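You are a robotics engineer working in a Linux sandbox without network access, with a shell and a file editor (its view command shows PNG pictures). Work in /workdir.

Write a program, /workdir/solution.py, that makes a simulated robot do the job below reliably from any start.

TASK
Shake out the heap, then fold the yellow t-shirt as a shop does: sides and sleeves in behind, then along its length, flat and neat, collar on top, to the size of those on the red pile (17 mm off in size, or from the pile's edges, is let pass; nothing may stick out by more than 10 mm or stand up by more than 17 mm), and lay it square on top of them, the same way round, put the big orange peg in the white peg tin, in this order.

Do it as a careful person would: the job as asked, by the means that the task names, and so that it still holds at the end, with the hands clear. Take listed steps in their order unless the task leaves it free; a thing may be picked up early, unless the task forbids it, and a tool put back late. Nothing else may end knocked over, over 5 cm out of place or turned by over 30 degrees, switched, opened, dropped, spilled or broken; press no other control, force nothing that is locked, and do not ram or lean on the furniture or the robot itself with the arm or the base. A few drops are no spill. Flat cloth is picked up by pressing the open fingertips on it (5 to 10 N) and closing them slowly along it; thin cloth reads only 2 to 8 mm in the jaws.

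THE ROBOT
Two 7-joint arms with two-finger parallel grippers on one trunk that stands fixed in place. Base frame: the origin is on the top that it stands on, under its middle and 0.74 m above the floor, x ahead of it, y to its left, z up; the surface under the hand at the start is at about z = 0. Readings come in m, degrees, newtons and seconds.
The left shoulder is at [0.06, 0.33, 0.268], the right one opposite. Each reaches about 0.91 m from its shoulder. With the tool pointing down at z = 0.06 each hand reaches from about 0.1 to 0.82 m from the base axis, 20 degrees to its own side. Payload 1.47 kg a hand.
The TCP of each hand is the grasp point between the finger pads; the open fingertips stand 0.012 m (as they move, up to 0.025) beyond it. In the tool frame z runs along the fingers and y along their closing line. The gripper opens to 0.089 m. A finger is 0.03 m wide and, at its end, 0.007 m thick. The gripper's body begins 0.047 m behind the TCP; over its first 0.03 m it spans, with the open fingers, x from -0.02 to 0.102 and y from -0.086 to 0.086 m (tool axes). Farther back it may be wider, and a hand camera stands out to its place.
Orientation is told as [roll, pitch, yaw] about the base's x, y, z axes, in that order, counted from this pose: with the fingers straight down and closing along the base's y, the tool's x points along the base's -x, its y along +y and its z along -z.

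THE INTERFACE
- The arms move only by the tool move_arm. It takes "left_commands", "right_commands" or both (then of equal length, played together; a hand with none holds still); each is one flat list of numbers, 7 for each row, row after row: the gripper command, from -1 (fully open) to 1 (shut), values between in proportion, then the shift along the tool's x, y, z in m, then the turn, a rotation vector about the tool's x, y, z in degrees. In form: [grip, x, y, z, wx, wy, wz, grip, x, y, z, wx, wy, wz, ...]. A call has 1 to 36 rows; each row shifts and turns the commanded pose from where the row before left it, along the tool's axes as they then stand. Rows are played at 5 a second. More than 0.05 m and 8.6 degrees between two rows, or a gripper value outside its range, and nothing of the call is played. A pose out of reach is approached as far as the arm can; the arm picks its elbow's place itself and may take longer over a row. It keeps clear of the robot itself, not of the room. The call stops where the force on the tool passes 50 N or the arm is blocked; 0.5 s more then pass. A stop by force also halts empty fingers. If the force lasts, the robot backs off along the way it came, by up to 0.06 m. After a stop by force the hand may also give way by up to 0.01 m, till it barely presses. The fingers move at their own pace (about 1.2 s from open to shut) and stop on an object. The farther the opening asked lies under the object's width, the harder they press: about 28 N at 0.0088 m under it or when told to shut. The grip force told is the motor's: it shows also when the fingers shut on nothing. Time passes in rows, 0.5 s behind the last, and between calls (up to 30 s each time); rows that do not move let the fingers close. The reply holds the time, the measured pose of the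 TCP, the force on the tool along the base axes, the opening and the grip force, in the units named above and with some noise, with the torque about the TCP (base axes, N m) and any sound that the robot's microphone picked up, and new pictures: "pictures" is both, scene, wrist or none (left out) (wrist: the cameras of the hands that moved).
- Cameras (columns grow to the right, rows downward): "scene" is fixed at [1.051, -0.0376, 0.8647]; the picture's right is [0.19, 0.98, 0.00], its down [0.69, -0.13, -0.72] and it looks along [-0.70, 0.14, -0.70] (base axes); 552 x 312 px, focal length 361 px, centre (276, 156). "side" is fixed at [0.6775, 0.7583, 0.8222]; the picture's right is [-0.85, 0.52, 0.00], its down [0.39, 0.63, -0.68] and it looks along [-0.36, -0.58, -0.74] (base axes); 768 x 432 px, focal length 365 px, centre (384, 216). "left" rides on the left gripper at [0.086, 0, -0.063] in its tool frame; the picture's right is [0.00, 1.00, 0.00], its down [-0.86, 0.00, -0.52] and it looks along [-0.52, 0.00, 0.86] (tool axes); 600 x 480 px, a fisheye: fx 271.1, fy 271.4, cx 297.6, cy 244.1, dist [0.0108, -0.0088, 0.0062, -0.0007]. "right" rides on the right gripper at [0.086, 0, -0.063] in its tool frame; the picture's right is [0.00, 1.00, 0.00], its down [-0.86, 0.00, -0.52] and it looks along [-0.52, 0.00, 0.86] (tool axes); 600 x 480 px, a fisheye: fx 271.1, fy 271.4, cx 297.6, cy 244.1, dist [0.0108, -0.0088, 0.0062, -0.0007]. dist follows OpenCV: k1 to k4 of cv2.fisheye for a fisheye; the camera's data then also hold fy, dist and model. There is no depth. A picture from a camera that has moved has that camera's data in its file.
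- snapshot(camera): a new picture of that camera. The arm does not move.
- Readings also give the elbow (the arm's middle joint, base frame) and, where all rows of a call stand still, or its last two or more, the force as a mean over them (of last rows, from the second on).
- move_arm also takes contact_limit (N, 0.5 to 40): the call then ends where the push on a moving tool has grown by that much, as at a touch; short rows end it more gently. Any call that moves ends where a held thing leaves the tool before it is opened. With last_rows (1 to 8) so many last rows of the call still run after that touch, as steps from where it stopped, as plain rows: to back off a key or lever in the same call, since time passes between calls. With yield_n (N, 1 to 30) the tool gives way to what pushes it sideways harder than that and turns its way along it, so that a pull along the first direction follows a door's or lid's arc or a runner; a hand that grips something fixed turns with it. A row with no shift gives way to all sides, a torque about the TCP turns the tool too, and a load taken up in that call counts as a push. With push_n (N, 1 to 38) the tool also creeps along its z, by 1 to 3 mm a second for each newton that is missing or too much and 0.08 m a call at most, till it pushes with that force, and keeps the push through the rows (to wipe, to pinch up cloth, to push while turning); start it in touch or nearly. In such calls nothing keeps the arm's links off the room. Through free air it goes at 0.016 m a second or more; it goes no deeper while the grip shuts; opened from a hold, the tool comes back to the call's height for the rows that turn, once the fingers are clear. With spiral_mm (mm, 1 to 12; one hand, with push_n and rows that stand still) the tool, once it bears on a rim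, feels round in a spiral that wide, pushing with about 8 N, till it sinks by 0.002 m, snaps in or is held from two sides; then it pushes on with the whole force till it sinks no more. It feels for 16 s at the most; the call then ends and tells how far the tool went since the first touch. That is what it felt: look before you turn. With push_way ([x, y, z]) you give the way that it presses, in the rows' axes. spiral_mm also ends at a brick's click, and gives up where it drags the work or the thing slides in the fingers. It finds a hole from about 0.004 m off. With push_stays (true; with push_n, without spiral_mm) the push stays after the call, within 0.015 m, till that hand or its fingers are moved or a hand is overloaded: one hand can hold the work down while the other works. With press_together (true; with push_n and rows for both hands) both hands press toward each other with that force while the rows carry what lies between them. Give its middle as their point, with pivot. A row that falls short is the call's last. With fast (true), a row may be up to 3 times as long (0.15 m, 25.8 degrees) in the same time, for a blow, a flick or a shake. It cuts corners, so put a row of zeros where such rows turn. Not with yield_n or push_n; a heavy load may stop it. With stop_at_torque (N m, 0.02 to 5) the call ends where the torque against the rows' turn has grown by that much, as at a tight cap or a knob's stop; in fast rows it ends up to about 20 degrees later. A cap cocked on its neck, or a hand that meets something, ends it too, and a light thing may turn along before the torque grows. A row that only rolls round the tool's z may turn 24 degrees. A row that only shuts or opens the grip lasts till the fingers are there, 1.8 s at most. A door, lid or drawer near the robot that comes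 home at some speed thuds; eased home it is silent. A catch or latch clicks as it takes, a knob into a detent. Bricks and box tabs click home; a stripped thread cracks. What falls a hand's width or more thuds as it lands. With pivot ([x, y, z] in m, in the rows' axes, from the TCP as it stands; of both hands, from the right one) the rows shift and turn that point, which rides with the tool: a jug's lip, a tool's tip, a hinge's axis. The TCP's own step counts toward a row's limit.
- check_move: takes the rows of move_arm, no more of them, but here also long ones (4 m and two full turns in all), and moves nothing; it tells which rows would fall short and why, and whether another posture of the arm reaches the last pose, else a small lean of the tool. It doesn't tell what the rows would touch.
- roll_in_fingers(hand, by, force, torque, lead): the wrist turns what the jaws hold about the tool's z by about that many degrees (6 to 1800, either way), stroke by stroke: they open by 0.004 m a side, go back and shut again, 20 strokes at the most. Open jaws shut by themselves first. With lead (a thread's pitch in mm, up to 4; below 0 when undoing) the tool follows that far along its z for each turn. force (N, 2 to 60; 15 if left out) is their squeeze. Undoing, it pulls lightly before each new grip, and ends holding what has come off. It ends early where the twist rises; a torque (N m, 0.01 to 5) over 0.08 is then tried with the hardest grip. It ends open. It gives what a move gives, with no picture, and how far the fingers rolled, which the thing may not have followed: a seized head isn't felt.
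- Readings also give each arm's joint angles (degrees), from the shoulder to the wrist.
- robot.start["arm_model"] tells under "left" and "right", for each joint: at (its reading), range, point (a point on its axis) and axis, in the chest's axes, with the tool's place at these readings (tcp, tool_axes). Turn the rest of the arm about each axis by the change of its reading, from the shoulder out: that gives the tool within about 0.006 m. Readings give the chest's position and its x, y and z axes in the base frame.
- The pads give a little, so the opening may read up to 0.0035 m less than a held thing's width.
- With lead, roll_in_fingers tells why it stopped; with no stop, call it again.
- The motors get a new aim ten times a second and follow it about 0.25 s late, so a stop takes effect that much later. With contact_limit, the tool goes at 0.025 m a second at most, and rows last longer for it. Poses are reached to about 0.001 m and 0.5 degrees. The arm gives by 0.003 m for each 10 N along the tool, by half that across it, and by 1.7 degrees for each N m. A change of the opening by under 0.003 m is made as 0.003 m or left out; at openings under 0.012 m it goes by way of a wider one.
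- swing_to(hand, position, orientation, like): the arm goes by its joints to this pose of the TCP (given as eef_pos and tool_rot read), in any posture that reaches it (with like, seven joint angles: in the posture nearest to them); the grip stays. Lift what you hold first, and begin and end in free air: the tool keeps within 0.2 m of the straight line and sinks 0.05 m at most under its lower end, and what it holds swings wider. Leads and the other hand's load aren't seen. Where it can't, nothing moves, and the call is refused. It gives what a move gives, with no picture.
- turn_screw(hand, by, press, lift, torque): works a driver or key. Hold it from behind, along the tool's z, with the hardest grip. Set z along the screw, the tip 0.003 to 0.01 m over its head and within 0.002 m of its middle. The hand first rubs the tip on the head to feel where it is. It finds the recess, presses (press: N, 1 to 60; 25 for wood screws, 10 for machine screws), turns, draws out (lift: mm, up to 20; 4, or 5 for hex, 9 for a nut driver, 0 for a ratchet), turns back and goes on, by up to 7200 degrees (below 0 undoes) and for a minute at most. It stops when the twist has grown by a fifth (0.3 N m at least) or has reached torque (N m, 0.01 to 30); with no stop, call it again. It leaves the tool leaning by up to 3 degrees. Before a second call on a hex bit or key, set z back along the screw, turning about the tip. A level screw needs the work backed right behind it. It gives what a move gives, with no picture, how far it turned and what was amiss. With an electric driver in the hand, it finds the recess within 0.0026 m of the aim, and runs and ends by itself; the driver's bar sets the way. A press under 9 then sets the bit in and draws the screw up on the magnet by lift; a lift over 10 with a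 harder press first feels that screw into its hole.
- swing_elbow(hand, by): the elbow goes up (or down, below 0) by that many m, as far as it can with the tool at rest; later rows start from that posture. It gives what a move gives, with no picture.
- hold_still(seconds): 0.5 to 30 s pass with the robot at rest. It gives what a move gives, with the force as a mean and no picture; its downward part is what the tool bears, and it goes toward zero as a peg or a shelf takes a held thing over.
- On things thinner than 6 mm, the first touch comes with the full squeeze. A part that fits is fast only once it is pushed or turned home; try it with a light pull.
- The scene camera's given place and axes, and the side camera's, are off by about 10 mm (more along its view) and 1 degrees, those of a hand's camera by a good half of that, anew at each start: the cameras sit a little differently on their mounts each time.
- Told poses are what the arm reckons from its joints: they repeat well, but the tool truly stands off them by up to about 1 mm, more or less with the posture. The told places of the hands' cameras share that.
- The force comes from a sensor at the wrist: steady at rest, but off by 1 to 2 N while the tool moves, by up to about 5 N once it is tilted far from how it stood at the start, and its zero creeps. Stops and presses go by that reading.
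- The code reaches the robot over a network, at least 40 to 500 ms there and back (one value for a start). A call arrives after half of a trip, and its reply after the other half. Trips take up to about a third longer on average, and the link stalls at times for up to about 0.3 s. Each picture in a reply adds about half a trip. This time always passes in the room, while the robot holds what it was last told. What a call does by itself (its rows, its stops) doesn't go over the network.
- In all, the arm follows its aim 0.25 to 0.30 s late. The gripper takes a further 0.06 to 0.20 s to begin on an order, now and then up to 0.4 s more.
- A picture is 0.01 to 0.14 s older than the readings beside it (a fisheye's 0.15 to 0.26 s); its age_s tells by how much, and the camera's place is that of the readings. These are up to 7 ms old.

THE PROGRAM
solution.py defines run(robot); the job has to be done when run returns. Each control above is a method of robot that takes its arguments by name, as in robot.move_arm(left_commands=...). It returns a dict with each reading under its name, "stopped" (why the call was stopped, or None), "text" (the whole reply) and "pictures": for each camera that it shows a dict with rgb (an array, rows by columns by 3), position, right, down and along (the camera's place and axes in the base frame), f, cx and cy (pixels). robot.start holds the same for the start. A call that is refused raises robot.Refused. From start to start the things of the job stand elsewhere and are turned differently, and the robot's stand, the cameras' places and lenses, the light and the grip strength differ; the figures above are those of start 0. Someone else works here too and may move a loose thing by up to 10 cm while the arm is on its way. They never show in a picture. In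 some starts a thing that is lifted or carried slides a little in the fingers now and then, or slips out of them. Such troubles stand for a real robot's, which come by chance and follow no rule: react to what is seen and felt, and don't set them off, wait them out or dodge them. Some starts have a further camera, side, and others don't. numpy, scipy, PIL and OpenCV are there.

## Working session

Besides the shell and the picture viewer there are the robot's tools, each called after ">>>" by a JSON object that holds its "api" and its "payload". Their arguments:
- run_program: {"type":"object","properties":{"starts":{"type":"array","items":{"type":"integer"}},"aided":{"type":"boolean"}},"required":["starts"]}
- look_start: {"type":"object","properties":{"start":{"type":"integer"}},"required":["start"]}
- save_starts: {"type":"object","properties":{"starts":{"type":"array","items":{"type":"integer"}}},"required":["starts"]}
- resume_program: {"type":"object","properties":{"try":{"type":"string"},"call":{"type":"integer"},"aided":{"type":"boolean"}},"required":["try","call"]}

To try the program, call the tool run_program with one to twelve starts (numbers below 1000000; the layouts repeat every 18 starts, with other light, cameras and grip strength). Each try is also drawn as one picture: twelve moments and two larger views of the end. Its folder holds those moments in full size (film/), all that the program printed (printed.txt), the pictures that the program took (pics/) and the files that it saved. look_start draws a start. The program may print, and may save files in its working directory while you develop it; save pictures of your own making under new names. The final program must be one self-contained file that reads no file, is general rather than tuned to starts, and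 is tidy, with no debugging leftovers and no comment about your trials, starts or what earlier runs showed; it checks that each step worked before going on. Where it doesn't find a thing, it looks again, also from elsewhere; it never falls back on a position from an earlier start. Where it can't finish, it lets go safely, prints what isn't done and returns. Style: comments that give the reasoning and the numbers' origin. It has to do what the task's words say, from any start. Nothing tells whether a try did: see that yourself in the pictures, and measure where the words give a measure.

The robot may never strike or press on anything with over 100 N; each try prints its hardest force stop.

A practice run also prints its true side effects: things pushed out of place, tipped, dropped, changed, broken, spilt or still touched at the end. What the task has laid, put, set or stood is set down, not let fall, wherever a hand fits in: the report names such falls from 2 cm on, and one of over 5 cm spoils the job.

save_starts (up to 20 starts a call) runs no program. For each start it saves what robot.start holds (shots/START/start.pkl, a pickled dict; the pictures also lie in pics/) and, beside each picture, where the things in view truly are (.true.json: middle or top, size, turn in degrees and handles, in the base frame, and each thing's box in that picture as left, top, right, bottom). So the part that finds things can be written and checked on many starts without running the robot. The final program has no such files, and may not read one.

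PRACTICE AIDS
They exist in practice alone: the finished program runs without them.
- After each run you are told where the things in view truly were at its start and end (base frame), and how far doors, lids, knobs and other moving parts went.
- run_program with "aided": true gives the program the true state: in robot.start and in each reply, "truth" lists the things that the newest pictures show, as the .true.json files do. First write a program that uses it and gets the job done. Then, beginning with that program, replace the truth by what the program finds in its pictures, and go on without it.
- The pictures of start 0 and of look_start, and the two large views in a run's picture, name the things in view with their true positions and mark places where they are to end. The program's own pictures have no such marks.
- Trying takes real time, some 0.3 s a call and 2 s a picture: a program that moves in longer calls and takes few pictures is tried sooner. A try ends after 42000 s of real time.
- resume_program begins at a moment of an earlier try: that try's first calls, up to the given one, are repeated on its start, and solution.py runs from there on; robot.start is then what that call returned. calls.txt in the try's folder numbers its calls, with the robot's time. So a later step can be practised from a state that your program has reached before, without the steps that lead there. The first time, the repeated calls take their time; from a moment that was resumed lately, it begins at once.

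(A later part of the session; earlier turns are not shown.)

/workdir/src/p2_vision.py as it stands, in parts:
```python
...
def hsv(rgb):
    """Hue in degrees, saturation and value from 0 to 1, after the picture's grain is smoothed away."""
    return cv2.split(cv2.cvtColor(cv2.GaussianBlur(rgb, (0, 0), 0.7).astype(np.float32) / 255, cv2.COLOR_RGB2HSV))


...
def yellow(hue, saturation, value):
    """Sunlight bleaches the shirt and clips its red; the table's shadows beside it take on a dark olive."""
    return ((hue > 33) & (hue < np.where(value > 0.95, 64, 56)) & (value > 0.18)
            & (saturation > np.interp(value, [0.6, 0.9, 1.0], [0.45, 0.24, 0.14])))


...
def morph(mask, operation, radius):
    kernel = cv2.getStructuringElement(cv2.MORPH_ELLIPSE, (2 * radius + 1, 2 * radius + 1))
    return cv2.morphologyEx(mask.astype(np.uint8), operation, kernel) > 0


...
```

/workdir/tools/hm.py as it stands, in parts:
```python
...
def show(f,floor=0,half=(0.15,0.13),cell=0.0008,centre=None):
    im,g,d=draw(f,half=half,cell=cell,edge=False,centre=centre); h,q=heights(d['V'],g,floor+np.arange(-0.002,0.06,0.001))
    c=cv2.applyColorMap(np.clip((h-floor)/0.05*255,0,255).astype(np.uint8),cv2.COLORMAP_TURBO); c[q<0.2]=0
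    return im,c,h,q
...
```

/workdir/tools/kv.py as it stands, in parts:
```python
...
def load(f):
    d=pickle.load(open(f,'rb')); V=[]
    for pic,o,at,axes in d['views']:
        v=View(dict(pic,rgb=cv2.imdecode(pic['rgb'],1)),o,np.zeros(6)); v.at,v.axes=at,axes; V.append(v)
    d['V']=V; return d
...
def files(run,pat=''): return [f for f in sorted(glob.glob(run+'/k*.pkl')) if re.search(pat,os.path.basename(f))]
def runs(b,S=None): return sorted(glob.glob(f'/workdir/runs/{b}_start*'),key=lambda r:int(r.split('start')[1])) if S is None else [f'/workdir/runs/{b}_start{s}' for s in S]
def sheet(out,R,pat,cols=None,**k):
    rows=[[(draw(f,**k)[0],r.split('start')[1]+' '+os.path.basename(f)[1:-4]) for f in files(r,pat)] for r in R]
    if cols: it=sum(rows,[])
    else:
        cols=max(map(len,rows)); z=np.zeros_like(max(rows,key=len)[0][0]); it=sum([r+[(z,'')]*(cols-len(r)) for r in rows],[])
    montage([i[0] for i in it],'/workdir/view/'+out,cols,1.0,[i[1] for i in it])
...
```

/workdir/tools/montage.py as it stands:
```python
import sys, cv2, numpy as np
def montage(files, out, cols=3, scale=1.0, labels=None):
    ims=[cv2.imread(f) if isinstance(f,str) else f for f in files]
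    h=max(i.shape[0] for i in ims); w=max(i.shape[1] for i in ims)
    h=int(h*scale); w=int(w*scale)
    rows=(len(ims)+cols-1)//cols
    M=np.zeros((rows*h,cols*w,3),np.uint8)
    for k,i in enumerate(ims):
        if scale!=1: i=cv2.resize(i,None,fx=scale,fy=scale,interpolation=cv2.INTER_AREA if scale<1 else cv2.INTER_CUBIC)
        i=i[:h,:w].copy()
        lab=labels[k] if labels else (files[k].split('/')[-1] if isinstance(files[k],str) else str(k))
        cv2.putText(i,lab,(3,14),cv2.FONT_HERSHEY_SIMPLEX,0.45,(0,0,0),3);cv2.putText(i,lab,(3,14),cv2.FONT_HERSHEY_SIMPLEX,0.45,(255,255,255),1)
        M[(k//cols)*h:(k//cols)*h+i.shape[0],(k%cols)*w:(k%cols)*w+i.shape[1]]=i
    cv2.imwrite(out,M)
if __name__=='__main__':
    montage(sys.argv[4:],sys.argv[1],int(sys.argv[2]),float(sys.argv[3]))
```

>>> {"api": "run_program", "payload": {"starts": [0,1,2,3,4,5,7,9,10,13,16,17], "aided": true}}

```text
start 0: the program ran to its end; ended at 465 s after 171 calls; force stops 0; side effects: none; picture: runs/020_start0/film.png
truly, at the start (base frame, m): yellow t-shirt middle [0.572, 0.541, 0.032], its own corners (two of the hem, then the upper outer ends) [[0.494, 0.527, 0.001], [0.565, 0.544, 0.001], [0.633, 0.45, 0.001], [0.508, 0.611, 0.001]], the middle of its top edge [0.658, 0.529, 0.005], 20% lying open; big orange peg middle [0.241, -0.28, 0.008], turned 5.0 degrees; white peg tin top [0.376, -0.403, 0.004], turned 172.0 degrees; folded red t-shirt middle [0.24, 0.526, 0.031], turned -110.0 degrees; folded red t-shirt middle [0.236, 0.533, 0.01], turned -112.0 degrees; teal swim shorts middle [0.545, -0.371, 0.031], its own corners (two of the hem, then the upper outer ends) [[0.502, -0.339, 0.001], [0.531, -0.451, 0.001], [0.578, -0.413,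 0.004], [0.599, -0.378, 0.001]], the middle of its top edge [0.655, -0.394, 0.02], 24% lying open; white peg tin middle [0.376, -0.403, 0.03], turned -98.0 degrees
truly, at the end (base frame, m): yellow t-shirt middle [0.233, 0.528, 0.052], its own corners (two of the hem, then the upper outer ends) [[0.356, 0.562, 0.049], [0.318, 0.495, 0.051], [0.259, 0.531, 0.051], [0.235, 0.492, 0.056]], the middle of its top edge [0.336, 0.487, 0.044], 30% lying open; big orange peg middle [0.376, -0.402, 0.012], turned 90.0 degrees; white peg tin top [0.377, -0.403, 0.004], turned 172.0 degrees; white peg tin middle [0.377, -0.403, 0.03], turned -98.0 degrees; teal swim shorts middle [0.545, -0.371, 0.031], its own corners (two of the hem, then the upper outer ends) [[0.502, -0.339, 0.001], [0.531, -0.451, 0.001], [0.578, -0.413, 0.004], [0.599, -0.378, 0.001]], the middle of its top edge [0.655, -0.394, 0.02], 24% lying open; folded red t-shirt middle [0.235, 0.525, 0.031], turned -109.0 degrees; folded red t-shirt middle [0.234, 0.529, 0.01], turned -110.0 degrees
folded 0.188 x 0.221 out 0.008
stacked 0.198 x 0.230 out 0.008
[ 0.003 -0.02 ] -1.3
patted 0.197 x 0.229 out 0.010
peg ok
real 5699 calls 171

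start 1: the program ran to its end; ended at 204 s after 68 calls; force stops 0; side effects: none; picture: runs/020_start1/film.png
truly, at the start (base frame, m): yellow t-shirt middle [0.58, 0.581, 0.032], its own corners (two of the hem, then the upper outer ends) [[0.502, 0.573, 0.001], [0.574, 0.585, 0.001], [0.635, 0.486, 0.001], [0.521, 0.655, 0.001]], the middle of its top edge [0.665, 0.563, 0.005], 20% lying open; big orange peg middle [0.297, -0.254, 0.008], turned -26.0 degrees; white peg tin top [0.372, -0.382, 0.004], turned -163.0 degrees; folded red t-shirt middle [0.329, 0.521, 0.031], turned -66.0 degrees; white peg tin middle [0.372, -0.382, 0.03], turned -73.0 degrees; folded red t-shirt middle [0.321, 0.523, 0.01], turned -68.0 degrees
truly, at the end (base frame, m): yellow t-shirt middle [0.38, 0.026, 0.004], its own corners (two of the hem, then the upper outer ends) [[0.593, 0.195, 0.002], [0.606, -0.116, 0.004], [0.292, -0.211, 0.001], [0.307, 0.198, 0.001]], the middle of its top edge [0.186, 0.021, 0.002], 94% lying open; big orange peg middle [0.275, -0.262, 0.008], turned -31.0 degrees; white peg tin top [0.372, -0.382, 0.004], turned -163.0 degrees; white peg tin middle [0.372, -0.382, 0.03], turned -73.0 degrees; folded red t-shirt middle [0.329, 0.521, 0.031], turned -66.0 degrees; teal swim shorts middle [0.595, -0.37, 0.031], its own corners (two of the hem, then the upper outer ends) [[0.552, -0.339, 0.001], [0.582, -0.451, 0.001], [0.628, -0.412, 0.004], [0.649, -0.378, 0.001]], the middle of its top edge [0.705, -0.394, 0.02], 24% lying open; folded red t-shirt middle [0.321, 0.523, 0.01], turned -68.0 degrees; beach basket middle [0.24, -0.34, -0.172], turned -90.0 degrees
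SETBACK the right hand holds nothing
lay
    raise Setback(reply["stopped"] or "a hand fell short of its place")
<run_path>.Setback: stopped in row 4 (right hand): the held thing left the tool; the commanded pose is now the measured one

real 2945 calls 68

start 2: the program ran to its end; ended at 300 s after 121 calls; force stops 1, the hardest at 50 N; side effects: ws tee pile was pushed out of place; picture: runs/020_start2/film.png
truly, at the start (base frame, m): yellow t-shirt middle [0.523, 0.472, 0.032], its own corners (two of the hem, then the upper outer ends) [[0.444, 0.482, 0.001], [0.517, 0.477, 0.001], [0.553, 0.366, 0.001], [0.483, 0.558, 0.001]], the middle of its top edge [0.601, 0.435, 0.005], 21% lying open; big orange peg middle [0.212, -0.23, 0.008], turned 10.0 degrees; white peg tin top [0.324, -0.349, 0.004], turned 161.0 degrees; orange hand towel middle [0.74, 0.152, 0.573], its own corners [[0.736, 0.301, 0.428], [0.722, 0.008, 0.423], [0.743, 0.004, 0.432], [0.748, 0.301, 0.427]], 5% lying open
truly, at the end (base frame, m): yellow t-shirt middle [0.496, 0.053, 0.014], its own corners (two of the hem, then the upper outer ends) [[0.593, 0.09, 0.009], [0.587, 0.039, 0.009], [0.432, 0.031, 0.007], [0.485, 0.085, 0.005]], the middle of its top edge [0.614, 0.054, 0.008], 27% lying open; big orange peg middle [0.326, -0.349, 0.012], turned 88.0 degrees; white peg tin top [0.324, -0.349, 0.004], turned 161.0 degrees; white peg tin middle [0.324, -0.349, 0.03], turned -109.0 degrees; folded red t-shirt middle [0.365, 0.257, 0.031], turned -91.0 degrees; teal swim shorts middle [0.495, -0.371, 0.031], its own corners (two of the hem, then the upper outer ends) [[0.452, -0.339, 0.001], [0.481, -0.451, 0.001], [0.528, -0.413, 0.004], [0.549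, -0.378, 0.001]], the middle of its top edge [0.605, -0.394, 0.02], 24% lying open; folded red t-shirt middle [0.363, 0.254, 0.01], turned -93.0 degrees
folded 0.195 x 0.217 out 0.006
SETBACK stopped in row 8 (left hand): the force on the tool passed its limit at 50 N (the readings are from after the stop); the commanded pose is now the measured one
peg ok
real 4199 calls 121

start 3: the program ran to its end; ended at 219 s after 85 calls; force stops 1, the hardest at 50 N; side effects: none; picture: runs/020_start3/film.png
truly, at the start (base frame, m): yellow t-shirt middle [0.621, 0.594, 0.032], its own corners (two of the hem, then the upper outer ends) [[0.541, 0.592, 0.001], [0.614, 0.598, 0.001], [0.667, 0.494, 0.001], [0.568, 0.673, 0.001]], the middle of its top edge [0.704, 0.568, 0.005], 21% lying open; big orange peg middle [0.297, -0.214, 0.008], turned 7.0 degrees; white peg tin top [0.399, -0.333, 0.004], turned -173.0 degrees; folded red t-shirt middle [0.335, 0.575, 0.031], turned -90.0 degrees; folded red t-shirt middle [0.329, 0.58, 0.01], turned -93.0 degrees; white peg tin middle [0.399, -0.333, 0.03], turned -83.0 degrees; teal swim shorts middle [0.595, -0.321, 0.031], its own corners (two of the hem, then the upper outer ends) [[0.552, -0.289, 0.001], [0.581, -0.401, 0.001], [0.628, -0.363, 0.004], [0.649, -0.329, 0.001]], the middle of its top edge [0.705, -0.344, 0.02], 24% lying open
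truly, at the end (base frame, m): yellow t-shirt middle [0.386, 0.033, 0.005], its own corners (two of the hem, then the upper outer ends) [[0.603, 0.125, 0.017], [0.614, -0.079, 0.007], [0.3, -0.18, 0.001], [0.32, 0.061, 0.016]], the middle of its top edge [0.189, 0.045, 0.002], 77% lying open; big orange peg middle [0.401, -0.334, 0.012], turned 88.0 degrees; white peg tin top [0.4, -0.333, 0.004], turned -173.0 degrees; white peg tin middle [0.4, -0.333, 0.03], turned -83.0 degrees; teal swim shorts middle [0.595, -0.321, 0.031], its own corners (two of the hem, then the upper outer ends) [[0.552, -0.289, 0.001], [0.581, -0.401, 0.001], [0.628, -0.363, 0.004], [0.649, -0.329, 0.001]], the middle of its top edge [0.705, -0.344, 0.02], 24% lying open; folded red t-shirt middle [0.335, 0.575, 0.031], turned -90.0 degrees; folded red t-shirt middle [0.329, 0.58, 0.01], turned -93.0 degrees
SETBACK stopped in row 7 (right hand): the force on the tool passed its limit at 50 N (the readings are from after the stop); the commanded pose is now the measured one
peg ok
real 3064 calls 85

start 4: the program ran to its end; ended at 491 s after 185 calls; force stops 0; side effects: none; picture: runs/020_start4/film.png
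truly, at the start (base frame, m): yellow t-shirt middle [0.595, 0.464, 0.032], its own corners (two of the hem, then the upper outer ends) [[0.517, 0.479, 0.001], [0.59, 0.469, 0.001], [0.619, 0.356, 0.001], [0.561, 0.552, 0.001]], the middle of its top edge [0.671, 0.422, 0.005], 20% lying open; big orange peg middle [0.309, -0.285, 0.008], turned -2.0 degrees; white peg tin top [0.42, -0.354, 0.004], turned -151.0 degrees; white peg tin middle [0.42, -0.354, 0.03], turned -61.0 degrees; folded red t-shirt middle [0.304, 0.53, 0.031], turned -102.0 degrees; folded red t-shirt middle [0.299, 0.537, 0.01], turned -105.0 degrees
truly, at the end (base frame, m): yellow t-shirt middle [0.296, 0.529, 0.051], its own corners (two of the hem, then the upper outer ends) [[0.389, 0.547, 0.049], [0.316, 0.399, 0.018], [0.282, 0.441, 0.054], [0.342, 0.521, 0.047]], the middle of its top edge [0.418, 0.545, 0.035], 33% lying open; big orange peg middle [0.42, -0.355, 0.012], turned 92.0 degrees; white peg tin top [0.42, -0.354, 0.004], turned -150.0 degrees; white peg tin middle [0.42, -0.354, 0.03], turned -60.0 degrees; teal swim shorts middle [0.595, -0.371, 0.031], its own corners (two of the hem, then the upper outer ends) [[0.552, -0.339, 0.001], [0.581, -0.451, 0.001], [0.628, -0.413, 0.004], [0.649, -0.379, 0.001]], the middle of its top edge [0.705, -0.394, 0.02], 24% lying open; folded red t-shirt middle [0.286, 0.52, 0.031], turned -110.0 degrees; folded red t-shirt middle [0.287, 0.521, 0.01], turned -111.0 degrees
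folded 0.189 x 0.222 out 0.003
stacked 0.221 x 0.233 out 0.016
[ 0.018 -0.017] -10.2
patted 0.220 x 0.236 out 0.015
(); print('peg ok', file=sys.stderr)
    ~~~~~~~~~~~~~~^^
  File "solution.py", line 1110, in put_peg_away
    raise Setback("the peg is not in the tin")
<run_path>.Setback: the peg is not in the tin

real 5745 calls 185

start 5: the program ran to its end; ended at 263 s after 94 calls; force stops 1, the hardest at 60 N; side effects: none; picture: runs/020_start5/film.png
truly, at the start (base frame, m): yellow t-shirt middle [0.596, 0.315, 0.032], its own corners (two of the hem, then the upper outer ends) [[0.518, 0.305, 0.001], [0.589, 0.318, 0.001], [0.653, 0.221, 0.001], [0.536, 0.388, 0.001]], the middle of its top edge [0.682, 0.299, 0.005], 21% lying open; big orange peg middle [0.311, -0.439, 0.008], turned 1.0 degrees; white peg tin top [0.341, -0.543, 0.004], turned 21.0 degrees
truly, at the end (base frame, m): yellow t-shirt middle [0.314, 0.403, 0.055], its own corners (two of the hem, then the upper outer ends) [[0.418, 0.45, 0.046], [0.387, 0.378, 0.047], [0.379, 0.389, 0.061], [0.346, 0.398, 0.047]], the middle of its top edge [0.422, 0.409, 0.043], 30% lying open; big orange peg middle [0.311, -0.439, 0.008], turned 1.0 degrees; white peg tin top [0.341, -0.543, 0.004], turned 21.0 degrees; folded red t-shirt middle [0.32, 0.402, 0.031], turned -95.0 degrees; folded red t-shirt middle [0.314, 0.408, 0.01], turned -98.0 degrees
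folded 0.186 x 0.220 out 0.003
SETBACK stopped in row 8 (right hand): the arm was blocked (arm near the robot's body); the commanded pose is now the measured one
_path>.Setback: stopped in row 5 (left hand): the force on the tool passed its limit at 60 N (the readings are from after the stop) (hand on the other arm); the commanded pose is now the measured one

real 4870 calls 94

start 7: the program ran to its end; ended at 451 s after 152 calls; force stops 0; side effects: none; picture: runs/020_start7/film.png
truly, at the start (base frame, m): yellow t-shirt middle [0.564, 0.561, 0.032], its own corners (two of the hem, then the upper outer ends) [[0.485, 0.558, 0.001], [0.558, 0.565, 0.001], [0.612, 0.461, 0.001], [0.511, 0.639, 0.001]], the middle of its top edge [0.648, 0.537, 0.005], 21% lying open; big orange peg middle [0.259, -0.231, 0.008], turned 14.0 degrees; white peg tin top [0.331, -0.358, 0.004], turned -178.0 degrees; folded red t-shirt middle [0.291, 0.521, 0.031], turned -82.0 degrees; white peg tin middle [0.331, -0.358, 0.03], turned -88.0 degrees; folded red t-shirt middle [0.285, 0.526, 0.01], turned -85.0 degrees
truly, at the end (base frame, m): yellow t-shirt middle [0.286, 0.517, 0.054], its own corners (two of the hem, then the upper outer ends) [[0.369, 0.584, 0.054], [0.373, 0.511, 0.057], [0.327, 0.471, 0.059], [0.221, 0.559, 0.051]], the middle of its top edge [0.397, 0.544, 0.043], 29% lying open; big orange peg middle [0.337, -0.361, 0.012], turned 88.0 degrees; white peg tin top [0.334, -0.358, 0.004], turned -179.0 degrees; white peg tin middle [0.334, -0.358, 0.03], turned -89.0 degrees; teal swim shorts middle [0.545, -0.371, 0.031], its own corners (two of the hem, then the upper outer ends) [[0.502, -0.339, 0.001], [0.531, -0.451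, 0.001], [0.578, -0.413, 0.004], [0.599, -0.378, 0.001]], the middle of its top edge [0.655, -0.394, 0.02], 24% lying open; folded red t-shirt middle [0.289, 0.519, 0.031], turned -78.0 degrees; folded red t-shirt middle [0.284, 0.522, 0.01], turned -79.0 degrees
folded 0.194 x 0.222 out 0.001
stacked 0.192 x 0.222 out 0.002
[-0.001 -0.011] 0.9
patted 0.191 x 0.223 out 0.002
peg ok
real 5755 calls 152

start 9: the program ran to its end; ended at 276 s after 116 calls; force stops 0; side effects: none; picture: runs/020_start9/film.png
truly, at the start (base frame, m): yellow t-shirt middle [0.605, 0.409, 0.032], its own corners (two of the hem, then the upper outer ends) [[0.526, 0.404, 0.001], [0.598, 0.413, 0.001], [0.655, 0.311, 0.001], [0.55, 0.486, 0.001]], the middle of its top edge [0.689, 0.387, 0.005], 21% lying open; big orange peg middle [0.301, -0.406, 0.008], turned -10.0 degrees; white peg tin top [0.366, -0.536, 0.004], turned 156.0 degrees; folded red t-shirt middle [0.294, 0.398, 0.031], turned -77.0 degrees; folded red t-shirt middle [0.287, 0.402, 0.01], turned -80.0 degrees; white peg tin middle [0.366, -0.536, 0.03], turned -114.0 degrees; teal swim shorts middle [0.595, -0.521, 0.031], its own corners (two of the hem, then the upper outer ends) [[0.552, -0.489, 0.001], [0.581, -0.601, 0.001], [0.628, -0.563, 0.004], [0.648, -0.529, 0.001]], the middle of its top edge [0.705, -0.544, 0.02], 24% lying open
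truly, at the end (base frame, m): yellow t-shirt middle [0.288, 0.401, 0.054], its own corners (two of the hem, then the upper outer ends) [[0.374, 0.454, 0.05], [0.39, 0.39, 0.049], [0.309, 0.355, 0.051], [0.29, 0.395, 0.051]], the middle of its top edge [0.396, 0.431, 0.043], 29% lying open; big orange peg middle [0.282, -0.449, 0.007], turned -10.0 degrees; white peg tin top [0.366, -0.536, 0.004], turned 156.0 degrees; white peg tin middle [0.366, -0.536, 0.03], turned -114.0 degrees; folded red t-shirt middle [0.294, 0.398, 0.031], turned -77.0 degrees; folded red t-shirt middle [0.287, 0.402, 0.01], turned -80.0 degrees; teal swim shorts middle [0.595, -0.521, 0.031], its own corners (two of the hem, then the upper outer ends) [[0.552, -0.489, 0.001], [0.581, -0.601, 0.001], [0.628, -0.563, 0.004], [0.648, -0.529, 0.001]], the middle of its top edge [0.705, -0.544, 0.02], 24% lying open
folded 0.189 x 0.222 out 0.002
stacked 0.202 x 0.221 out 0.004
[-0.008 -0.008] 2.2
patted 0.201 x 0.224 out 0.006
lay
    raise Setback(reply["stopped"] or "a hand fell short of its place")
<run_path>.Setback: stopped in row 5 (right hand): the held thing left the tool; the commanded pose is now the measured one

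real 4479 calls 116

start 10: the program ran to its end; ended at 230 s after 84 calls; force stops 0; side effects: none; picture: runs/020_start10/film.png
truly, at the start (base frame, m): yellow t-shirt middle [0.442, 0.661, 0.032], its own corners (two of the hem, then the upper outer ends) [[0.364, 0.646, 0.001], [0.435, 0.663, 0.001], [0.503, 0.569, 0.001], [0.378, 0.73, 0.001]], the middle of its top edge [0.528, 0.649, 0.005], 20% lying open; big orange peg middle [0.155, -0.18, 0.008], turned -3.0 degrees; white peg tin top [0.266, -0.276, 0.004], turned 161.0 degrees; folded red t-shirt middle [0.167, 0.646, 0.031], turned -90.0 degrees; folded red t-shirt middle [0.161, 0.651, 0.01], turned -92.0 degrees; teal swim shorts middle [0.445, -0.27, 0.031], its own corners (two of the hem, then the upper outer ends) [[0.402, -0.239, 0.001], [0.432, -0.351, 0.001], [0.478, -0.312, 0.004], [0.499, -0.278, 0.001]], the middle of its top edge [0.555, -0.294, 0.02], 24% lying open; white peg tin middle [0.266, -0.276, 0.03], turned -109.0 degrees; orange hand towel middle [0.69, 0.253, 0.573], its own corners [[0.686, 0.402, 0.428], [0.672, 0.108, 0.423], [0.693, 0.104, 0.432], [0.698, 0.401, 0.427]], 5% lying open
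truly, at the end (base frame, m): yellow t-shirt middle [0.324, 0.117, 0.007], its own corners (two of the hem, then the upper outer ends) [[0.548, 0.154, 0.016], [0.535, 0.101, 0.016], [0.231, 0.147, 0.017], [0.238, 0.093, 0.007]], the middle of its top edge [0.126, 0.11, 0.002], 54% lying open; big orange peg middle [0.267, -0.279, 0.012], turned 90.0 degrees; white peg tin top [0.266, -0.276, 0.004], turned 161.0 degrees; white peg tin middle [0.266, -0.276, 0.03], turned -109.0 degrees; teal swim shorts middle [0.445, -0.27, 0.031], its own corners (two of the hem, then the upper outer ends) [[0.402, -0.239, 0.001], [0.432, -0.351, 0.001], [0.478, -0.312, 0.004], [0.499, -0.278, 0.001]], the middle of its top edge [0.555, -0.294, 0.02], 24% lying open; folded red t-shirt middle [0.167, 0.646, 0.031], turned -90.0 degrees; folded red t-shirt middle [0.161, 0.651, 0.01], turned -92.0 degrees
SETBACK a hand fell short of its place
peg ok
real 3312 calls 84

start 13: the program ran to its end; ended at 310 s after 114 calls; force stops 0; side effects: none; picture: runs/020_start13/film.png
truly, at the start (base frame, m): yellow t-shirt middle [0.541, 0.174, 0.032], its own corners (two of the hem, then the upper outer ends) [[0.462, 0.185, 0.001], [0.535, 0.179, 0.001], [0.57, 0.068, 0.001], [0.502, 0.26, 0.001]], the middle of its top edge [0.619, 0.136, 0.005], 21% lying open; big orange peg middle [0.248, -0.556, 0.008], turned 19.0 degrees; white peg tin top [0.294, -0.683, 0.004], turned -70.0 degrees; white peg tin middle [0.294, -0.683, 0.03], turned 20.0 degrees; folded red t-shirt middle [0.291, 0.216, 0.031], turned -102.0 degrees; folded red t-shirt middle [0.286, 0.222, 0.01], turned -105.0 degrees
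truly, at the end (base frame, m): yellow t-shirt middle [0.281, 0.225, 0.054], its own corners (two of the hem, then the upper outer ends) [[0.388, 0.255, 0.048], [0.352, 0.171, 0.05], [0.233, 0.17, 0.05], [0.349, 0.229, 0.047]], the middle of its top edge [0.394, 0.198, 0.043], 31% lying open; big orange peg middle [0.295, -0.683, 0.012], turned 92.0 degrees; white peg tin top [0.296, -0.683, 0.004], turned -70.0 degrees; white peg tin middle [0.296, -0.683, 0.03], turned 20.0 degrees; folded red t-shirt middle [0.291, 0.221, 0.031], turned -102.0 degrees; folded red t-shirt middle [0.286, 0.223, 0.01], turned -105.0 degrees; teal swim shorts middle [0.545, -0.671, 0.031], its own corners (two of the hem, then the upper outer ends) [[0.502, -0.639, 0.001], [0.531, -0.751, 0.001], [0.578, -0.713, 0.004], [0.598, -0.678, 0.001]], the middle of its top edge [0.655, -0.694, 0.02], 24% lying open
folded 0.194 x 0.232 out 0.002
SETBACK stopped in row 9 (left hand): the arm was blocked (arm near the robot's body); the commanded pose is now the measured one
peg ok
real 5114 calls 114

start 16: the program ran to its end; ended at 302 s after 113 calls; force stops 1, the hardest at 50 N; side effects: none; picture: runs/020_start16/film.png
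truly, at the start (base frame, m): yellow t-shirt middle [0.605, 0.315, 0.032], its own corners (two of the hem, then the upper outer ends) [[0.527, 0.329, 0.001], [0.599, 0.32, 0.001], [0.631, 0.208, 0.001], [0.569, 0.403, 0.001]], the middle of its top edge [0.682, 0.275, 0.005], 21% lying open; big orange peg middle [0.296, -0.533, 0.008], turned -4.0 degrees; white peg tin top [0.433, -0.628, 0.004], turned -176.0 degrees; white peg tin middle [0.433, -0.628, 0.03], turned -86.0 degrees; orange hand towel middle [0.84, -0.097, 0.573], its own corners [[0.836, 0.052, 0.428], [0.822, -0.242, 0.423], [0.843, -0.246, 0.432], [0.848, 0.051, 0.427]], 5% lying open
truly, at the end (base frame, m): yellow t-shirt middle [0.362, -0.078, 0.005], its own corners (two of the hem, then the upper outer ends) [[0.589, -0.029, 0.017], [0.579, -0.213, 0.005], [0.271, -0.263, 0.001], [0.249, -0.094, 0.013]], the middle of its top edge [0.167, -0.045, 0.002], 75% lying open; big orange peg middle [0.437, -0.63, 0.012], turned 87.0 degrees; white peg tin top [0.435, -0.628, 0.004], turned -176.0 degrees; white peg tin middle [0.435, -0.628, 0.03], turned -86.0 degrees; folded red t-shirt middle [0.324, 0.331, 0.031], turned -95.0 degrees; teal swim shorts middle [0.595, -0.62, 0.031], its own corners (two of the hem, then the upper outer ends) [[0.552, -0.589, 0.001], [0.582, -0.701, 0.001], [0.628, -0.662, 0.004], [0.649, -0.628, 0.001]], the middle of its top edge [0.705, -0.644, 0.02], 24% lying open; folded red t-shirt middle [0.313, 0.318, 0.01], turned -94.0 degrees
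SETBACK the left hand holds nothing
(); print('peg ok', file=sys.stderr)
    ~~~~~~~~~~~~~~^^
  File "solution.py", line 1110, in put_peg_away
    raise Setback("the peg is not in the tin")
<run_path>.Setback: the peg is not in the tin

real 3964 calls 113

start 17: the program ran to its end; ended at 411 s after 163 calls; force stops 0; side effects: none; picture: runs/020_start17/film.png
truly, at the start (base frame, m): yellow t-shirt middle [0.557, 0.663, 0.032], its own corners (two of the hem, then the upper outer ends) [[0.479, 0.651, 0.001], [0.55, 0.666, 0.001], [0.616, 0.57, 0.001], [0.495, 0.734, 0.001]], the middle of its top edge [0.643, 0.649, 0.005], 20% lying open; big orange peg middle [0.257, -0.135, 0.008], turned -9.0 degrees; white peg tin top [0.315, -0.302, 0.004], turned -172.0 degrees; folded red t-shirt middle [0.289, 0.621, 0.031], turned -61.0 degrees; folded red t-shirt middle [0.281, 0.623, 0.01], turned -64.0 degrees; teal swim shorts middle [0.545, -0.271, 0.031], its own corners (two of the hem, then the upper outer ends) [[0.502, -0.239, 0.001], [0.531, -0.351, 0.001], [0.578, -0.313, 0.004], [0.599, -0.278, 0.001]], the middle of its top edge [0.655, -0.294, 0.02], 24% lying open
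truly, at the end (base frame, m): yellow t-shirt middle [0.257, 0.595, 0.054], its own corners (two of the hem, then the upper outer ends) [[0.304, 0.674, 0.051], [0.329, 0.63, 0.053], [0.29, 0.58, 0.058], [0.262, 0.575, 0.048]], the middle of its top edge [0.338, 0.681, 0.043], 30% lying open; big orange peg middle [0.319, -0.305, 0.012], turned 90.0 degrees; white peg tin top [0.317, -0.302, 0.004], turned -172.0 degrees; white peg tin middle [0.317, -0.302, 0.03], turned -82.0 degrees; teal swim shorts middle [0.545, -0.271, 0.031], its own corners (two of the hem, then the upper outer ends) [[0.502, -0.239, 0.001], [0.531, -0.351, 0.001], [0.578, -0.313, 0.004], [0.599, -0.278, 0.001]], the middle of its top edge [0.655, -0.294, 0.02], 24% lying open; folded red t-shirt middle [0.263, 0.597, 0.031], turned -47.0 degrees; folded red t-shirt middle [0.259, 0.598, 0.01], turned -49.0 degrees
folded 0.188 x 0.221 out 0.003
stacked 0.196 x 0.223 out 0.006
[-0.007 -0.01 ] 1.8
patted 0.195 x 0.224 out 0.006
peg ok
real 5150 calls 163
```

```bash
cd /workdir/tools; cat > hs.py <<'E'
"""hs.py batch tags starts : pictures and height maps of the stereo looks"""
from hm import *
b=sys.argv[1]; tags=sys.argv[2].split(','); S=list(map(int,sys.argv[3:])) or None; ims=[];L=[]
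for r in runs(b,S):
    for t in tags:
        F=files(r,'st_'+t)
        if not F: continue
        fl=0 if t in('strip','packet') else .042
        im,c,h,q=show(F[-1],fl,half=(0.225,0.19) if t=='strip' else (0.15,0.127),cell=0.0015 if t=='strip' else .001)
        m=morph(yellow(*hsv(im[...,::-1].copy())),cv2.MORPH_ERODE,12)&(q>.3); hh=ndimage.median_filter(h,7)[m]-fl
        n=int(load(F[-1])['n']); top=[l for l in open(r+'/log.txt').read().split('#%d '%(n+1))[0].split('\n') if 'Y corners' in l]
        top=float(top[-1].split('top')[1].split()[0])-fl if top else 0
        ims+=[im,c]; L+=[r.split('start')[1]+' '+t,'med %.0f p99 %.0f true %.0f'%(np.median(hh)*1e3,np.percentile(hh,99)*1e3,top*1e3)]
montage(ims,'/workdir/view/a.png',6,1.0,L)
E
python3 hs.py 020 packet,stack,pat 0 4 7 9 17
```

```text
(no output)
```

View /workdir/view/a.png

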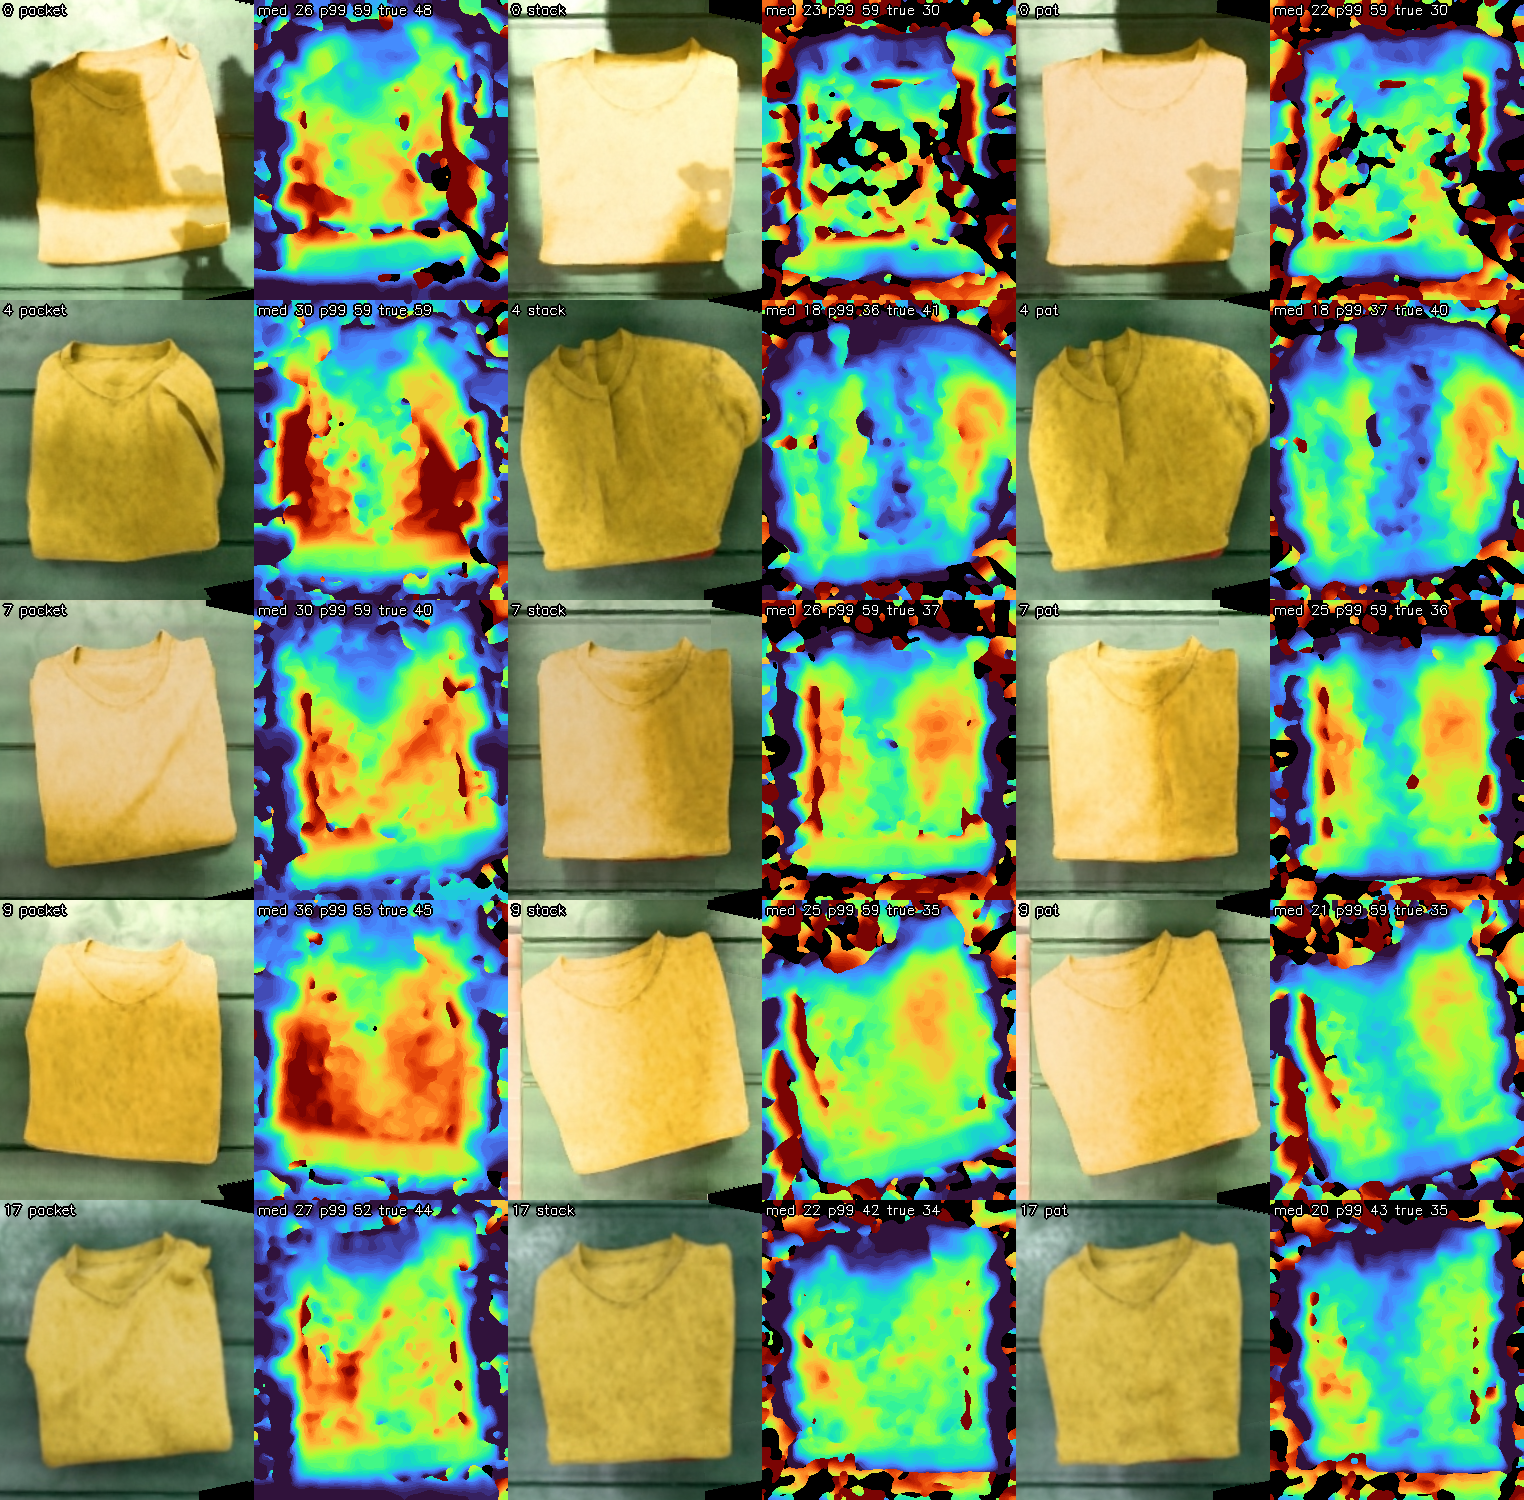

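```bash
cd /workdir; for s in 1 2 3 10 16; do echo == $s; grep -v "Y corners" runs/020_start$s/log.txt | grep -B9 -m1 Traceback | cut -c1-210; done; for s in 0 1 2 3 4 5 7 9 10 13 16 17; do echo -n "$s: "; grep -o "spread/shake\|shake/take\|lay_by_ends/take\|lay_by_hem/take\|Trying.*\|^FLAT.*" runs/020_start$s/log.txt | grep -v spread/shake | uniq | tr '\n' ' ' | cut -c1-330; echo; done
```

```text
== 1
      l [0.404 0.113 0.261] yaw 90 lean [ 0. -0.] F [0.4, 0.2, -0.4] o 0.0886 q [2, -16, 27, 122, 8, 72, 116]
      r [ 0.403 -0.107  0.26 ] yaw -90 lean [ 0. -0.] F [-0.2, -0.2, -0.1] o 0.0889 q [1, -15, 28, 122, 8, 72, 116]
   KEEP 7 ['free_sleeves'] (array([0.389, 0.022]), np.float64(0.1409))
#57 move_ fold_side/take t=174.9 (+4.5) real 13 
      l [0.297 0.23  0.126] yaw 1 lean [ 0. -1.] F [0.6, 0.1, -0.3] o 0.0284 q [20, -40, 2, 164, 3, 55, 21]
      r [ 0.551 -0.027  0.126] yaw 0 lean [ 0. -1.] F [-0.3, 0.1, 0.1] o 0.0277 q [8, 28, 28, 97, -15, 60, 42]
#58 move_ fold_side/take t=178.3 (+3.4) real 84 
      l [0.296 0.218 0.007] yaw 3 lean [ 0. -7.] F [0.8, 0.0, 0.4] o 0.004 q [27, -15, -4, 173, 16, 19, 12]
      r [0.551 0.183 0.006] yaw 3 lean [ 3. -4.] F [0.1, 0.4, -0.1] o 0.0 q [40, 68, 20, 45, -25, 70, 54]
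Traceback (most recent call last):
== 2
   PACKET [0.364 0.257] collar az -0.2  0.175 x 0.214 out 0.002
#101 move_ stack/take t=253.6 (+2.8) real 29 
      l [0.41  0.115 0.026] yaw 92 lean [7. 0.] F [0.1, 0.7, 0.3] o 0.0515 q [-13, 8, 44, 146, -23, 24, 143]
      r [ 0.415 -0.015  0.025] yaw -89 lean [7. 0.] F [-0.3, -0.1, 0.6] o 0.0521 q [8, 19, 34, 131, -29, 31, 154]
#102 move_ stack/take t=255.7 (+2.1) real 112 stopped in row 8 (left hand): the force on the tool passed its limit at 50 N (the readings are from after the stop); the commanded pose is now the measured one
      l [0.428 0.114 0.007] yaw 91 lean [14.  0.] F [1.7, 0.8, 4.4] o 0.0135 q [-2, 12, 30, 145, -48, 17, 164]
      r [ 0.436 -0.013  0.01 ] yaw -89 lean [15.  1.] F [-0.6, -1.0, 4.8] o 0.0083 q [18, 20, 23, 132, -47, 23, 170]
      > stops so far: 1, the hardest at 50 N
      > stopped in row 8 (left hand): the force on the tool passed its limit at 50 N (the readings are from after the stop); the commanded pose is now the measured one
Traceback (most recent call last):
== 3
   KEEP 8 ['fold_sides'] (array([0.395, 0.02 ]), np.float64(0.1126))
#63 move_ fold_side/take t=167.0 (+3.6) real 11 
      l [0.569 0.087 0.124] yaw 1 lean [0. 1.] F [0.1, -0.1, 0.0] o 0.028 q [33, 23, -8, 101, 3, 57, 25]
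      r [ 0.304 -0.189  0.124] yaw 1 lean [-0.  0.] F [-0.1, 0.1, 0.2] o 0.028 q [8, -35, 22, 160, 16, 54, 16]
#64 move_ fold_side/take t=169.0 (+2.0) real 34 stopped in row 7 (right hand): the force on the tool passed its limit at 50 N (the readings are from after the stop); the commanded pose is now the measured one
      l [ 0.569 -0.085  0.009] yaw 4 lean [-1.  4.] F [-0.5, -0.1, -0.2] o 0.028 q [43, 53, -5, 70, 1, 60, 44]
      r [ 0.304 -0.187  0.011] yaw 4 lean [-0.  4.] F [-0.1, 0.8, 1.9] o 0.028 q [9, -12, 23, 168, 21, 23, 8]
      > stops so far: 1, the hardest at 50 N
      > stopped in row 7 (right hand): the force on the tool passed its limit at 50 N (the readings are from after the stop); the commanded pose is now the measured one
Traceback (most recent call last):
== 10
      r [0.231 0.098 0.089] yaw -1 lean [ -0. -20.] F [-0.1, 0.0, 0.3] o 0.0023 q [51, 24, 23, 106, -15, 72, 82]
#65 move_ fold_sides/fold_side t=178.8 (+3.2) real 113 
      l [0.501 0.118 0.096] yaw -1 lean [  0. -30.] F [-0.2, 0.0, -0.2] o 0.0296 q [12, 9, 3, 130, 44, 42, -19]
      r [0.231 0.186 0.103] yaw -0 lean [ -0. -30.] F [0.1, -0.1, 0.2] o 0.0304 q [66, 52, 18, 59, -19, 102, 82]
#66 move_ search/views_of t=182.3 (+3.5) real 15 
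      l [0.423 0.148 0.171] yaw 41 lean [ -0. -16.] F [-0.1, -0.1, -0.3] o 0.0885 q [-18, -17, 35, 138, 31, 55, 39]
      r [0.275 0.088 0.173] yaw -40 lean [ -0. -17.] F [-0.1, -0.3, 0.3] o 0.0889 q [54, 15, 14, 102, -10, 79, 111]
      > left hand out of reach, approached as far as the arm can: row 6 (row 6: the arm would meet the other arm; short by 0.01 m and 4.0 degrees)
      > right hand out of reach, approached as far as the arm can: row 6 (row 6: the arm would meet the other arm; short by 0.018 m and 6.0 degrees)
Traceback (most recent call last):
== 16
   KEEP 10 ['fold_sides'] (array([ 0.371, -0.092]), np.float64(0.112))
#73 move_ fold_side/take t=205.1 (+3.9) real 13 
      l [ 0.537 -0.002  0.126] yaw -0 lean [0. 0.] F [-0.1, 0.0, -0.2] o 0.0289 q [18, 27, 20, 96, -11, 60, 42]
      r [ 0.269 -0.281  0.127] yaw -0 lean [-0.  1.] F [-0.2, 0.1, 0.6] o 0.0281 q [17, -53, -5, 170, -4, 63, 16]
      > stops so far: 1, the hardest at 50 N
#74 move_ fold_side/take t=208.2 (+3.1) real 50 
      l [ 0.538 -0.2    0.005] yaw -2 lean [4. 3.] F [-0.3, 0.0, 0.2] o 0.0 q [44, 68, 14, 45, -19, 69, 55]
      r [ 0.268 -0.269  0.006] yaw -2 lean [-2.  6.] F [-0.1, 0.2, 0.6] o 0.002 q [22, -24, -14, 179, 2, 25, 9]
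      > stops so far: 1, the hardest at 50 N
Traceback (most recent call last):
0: shake/take lay_by_ends/take lay_by_hem/take FLAT [ 0.187 -0.012  0.   ] 2.16795038433268 

1: shake/take lay_by_ends/take lay_by_hem/take FLAT [0.192 0.019 0.   ] -1.506837771485341 

2: shake/take lay_by_ends/take lay_by_hem/take FLAT [0.185 0.043 0.   ] -0.21484036200049056 

3: shake/take lay_by_ends/take lay_by_hem/take FLAT [0.189 0.051 0.   ] -0.03795097337105438 

4: shake/take lay_by_ends/take lay_by_hem/take FLAT [ 0.184 -0.004  0.   ] 0.6262605195198998 

5: shake/take lay_by_ends/take lay_by_hem/take FLAT [ 0.191 -0.004  0.   ] 0.959280925827734 

7: shake/take lay_by_ends/take lay_by_hem/take FLAT [0.192 0.034 0.   ] 0.09365236447781351 

9: shake/take lay_by_ends/take lay_by_hem/take FLAT [0.189 0.    0.   ] 0.382488946758016 

10: shake/take lay_by_ends/take lay_by_hem/take FLAT [0.137 0.108 0.   ] -1.3958155514101092 

13: shake/take lay_by_ends/take lay_by_hem/take FLAT [ 0.187 -0.152  0.   ] 2.05943239950061 

16: shake/take lay_by_ends/take lay_by_hem/take Trying again, since stopped in row 6 (left hand): the force on the tool passed its limit at 50 N (the readings are from after the stop); the commanded pose is now the measured one. lay_by_ends/take lay_by_hem/take FLAT [ 0.181 -0.048  0.   ] 0.6152651473599183 

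17: shake/take lay_by_ends/take lay_by_hem/take FLAT [0.189 0.125 0.   ] 1.1524161887450153 
```

```bash
cd /workdir/tools; python3 -c "
from kv import *
sheet('a.png',runs('020'),'fold_sides',cols=8,cell=0.0021,half=(0.25,0.2),edge=False)"
```

```text
(no output)
```

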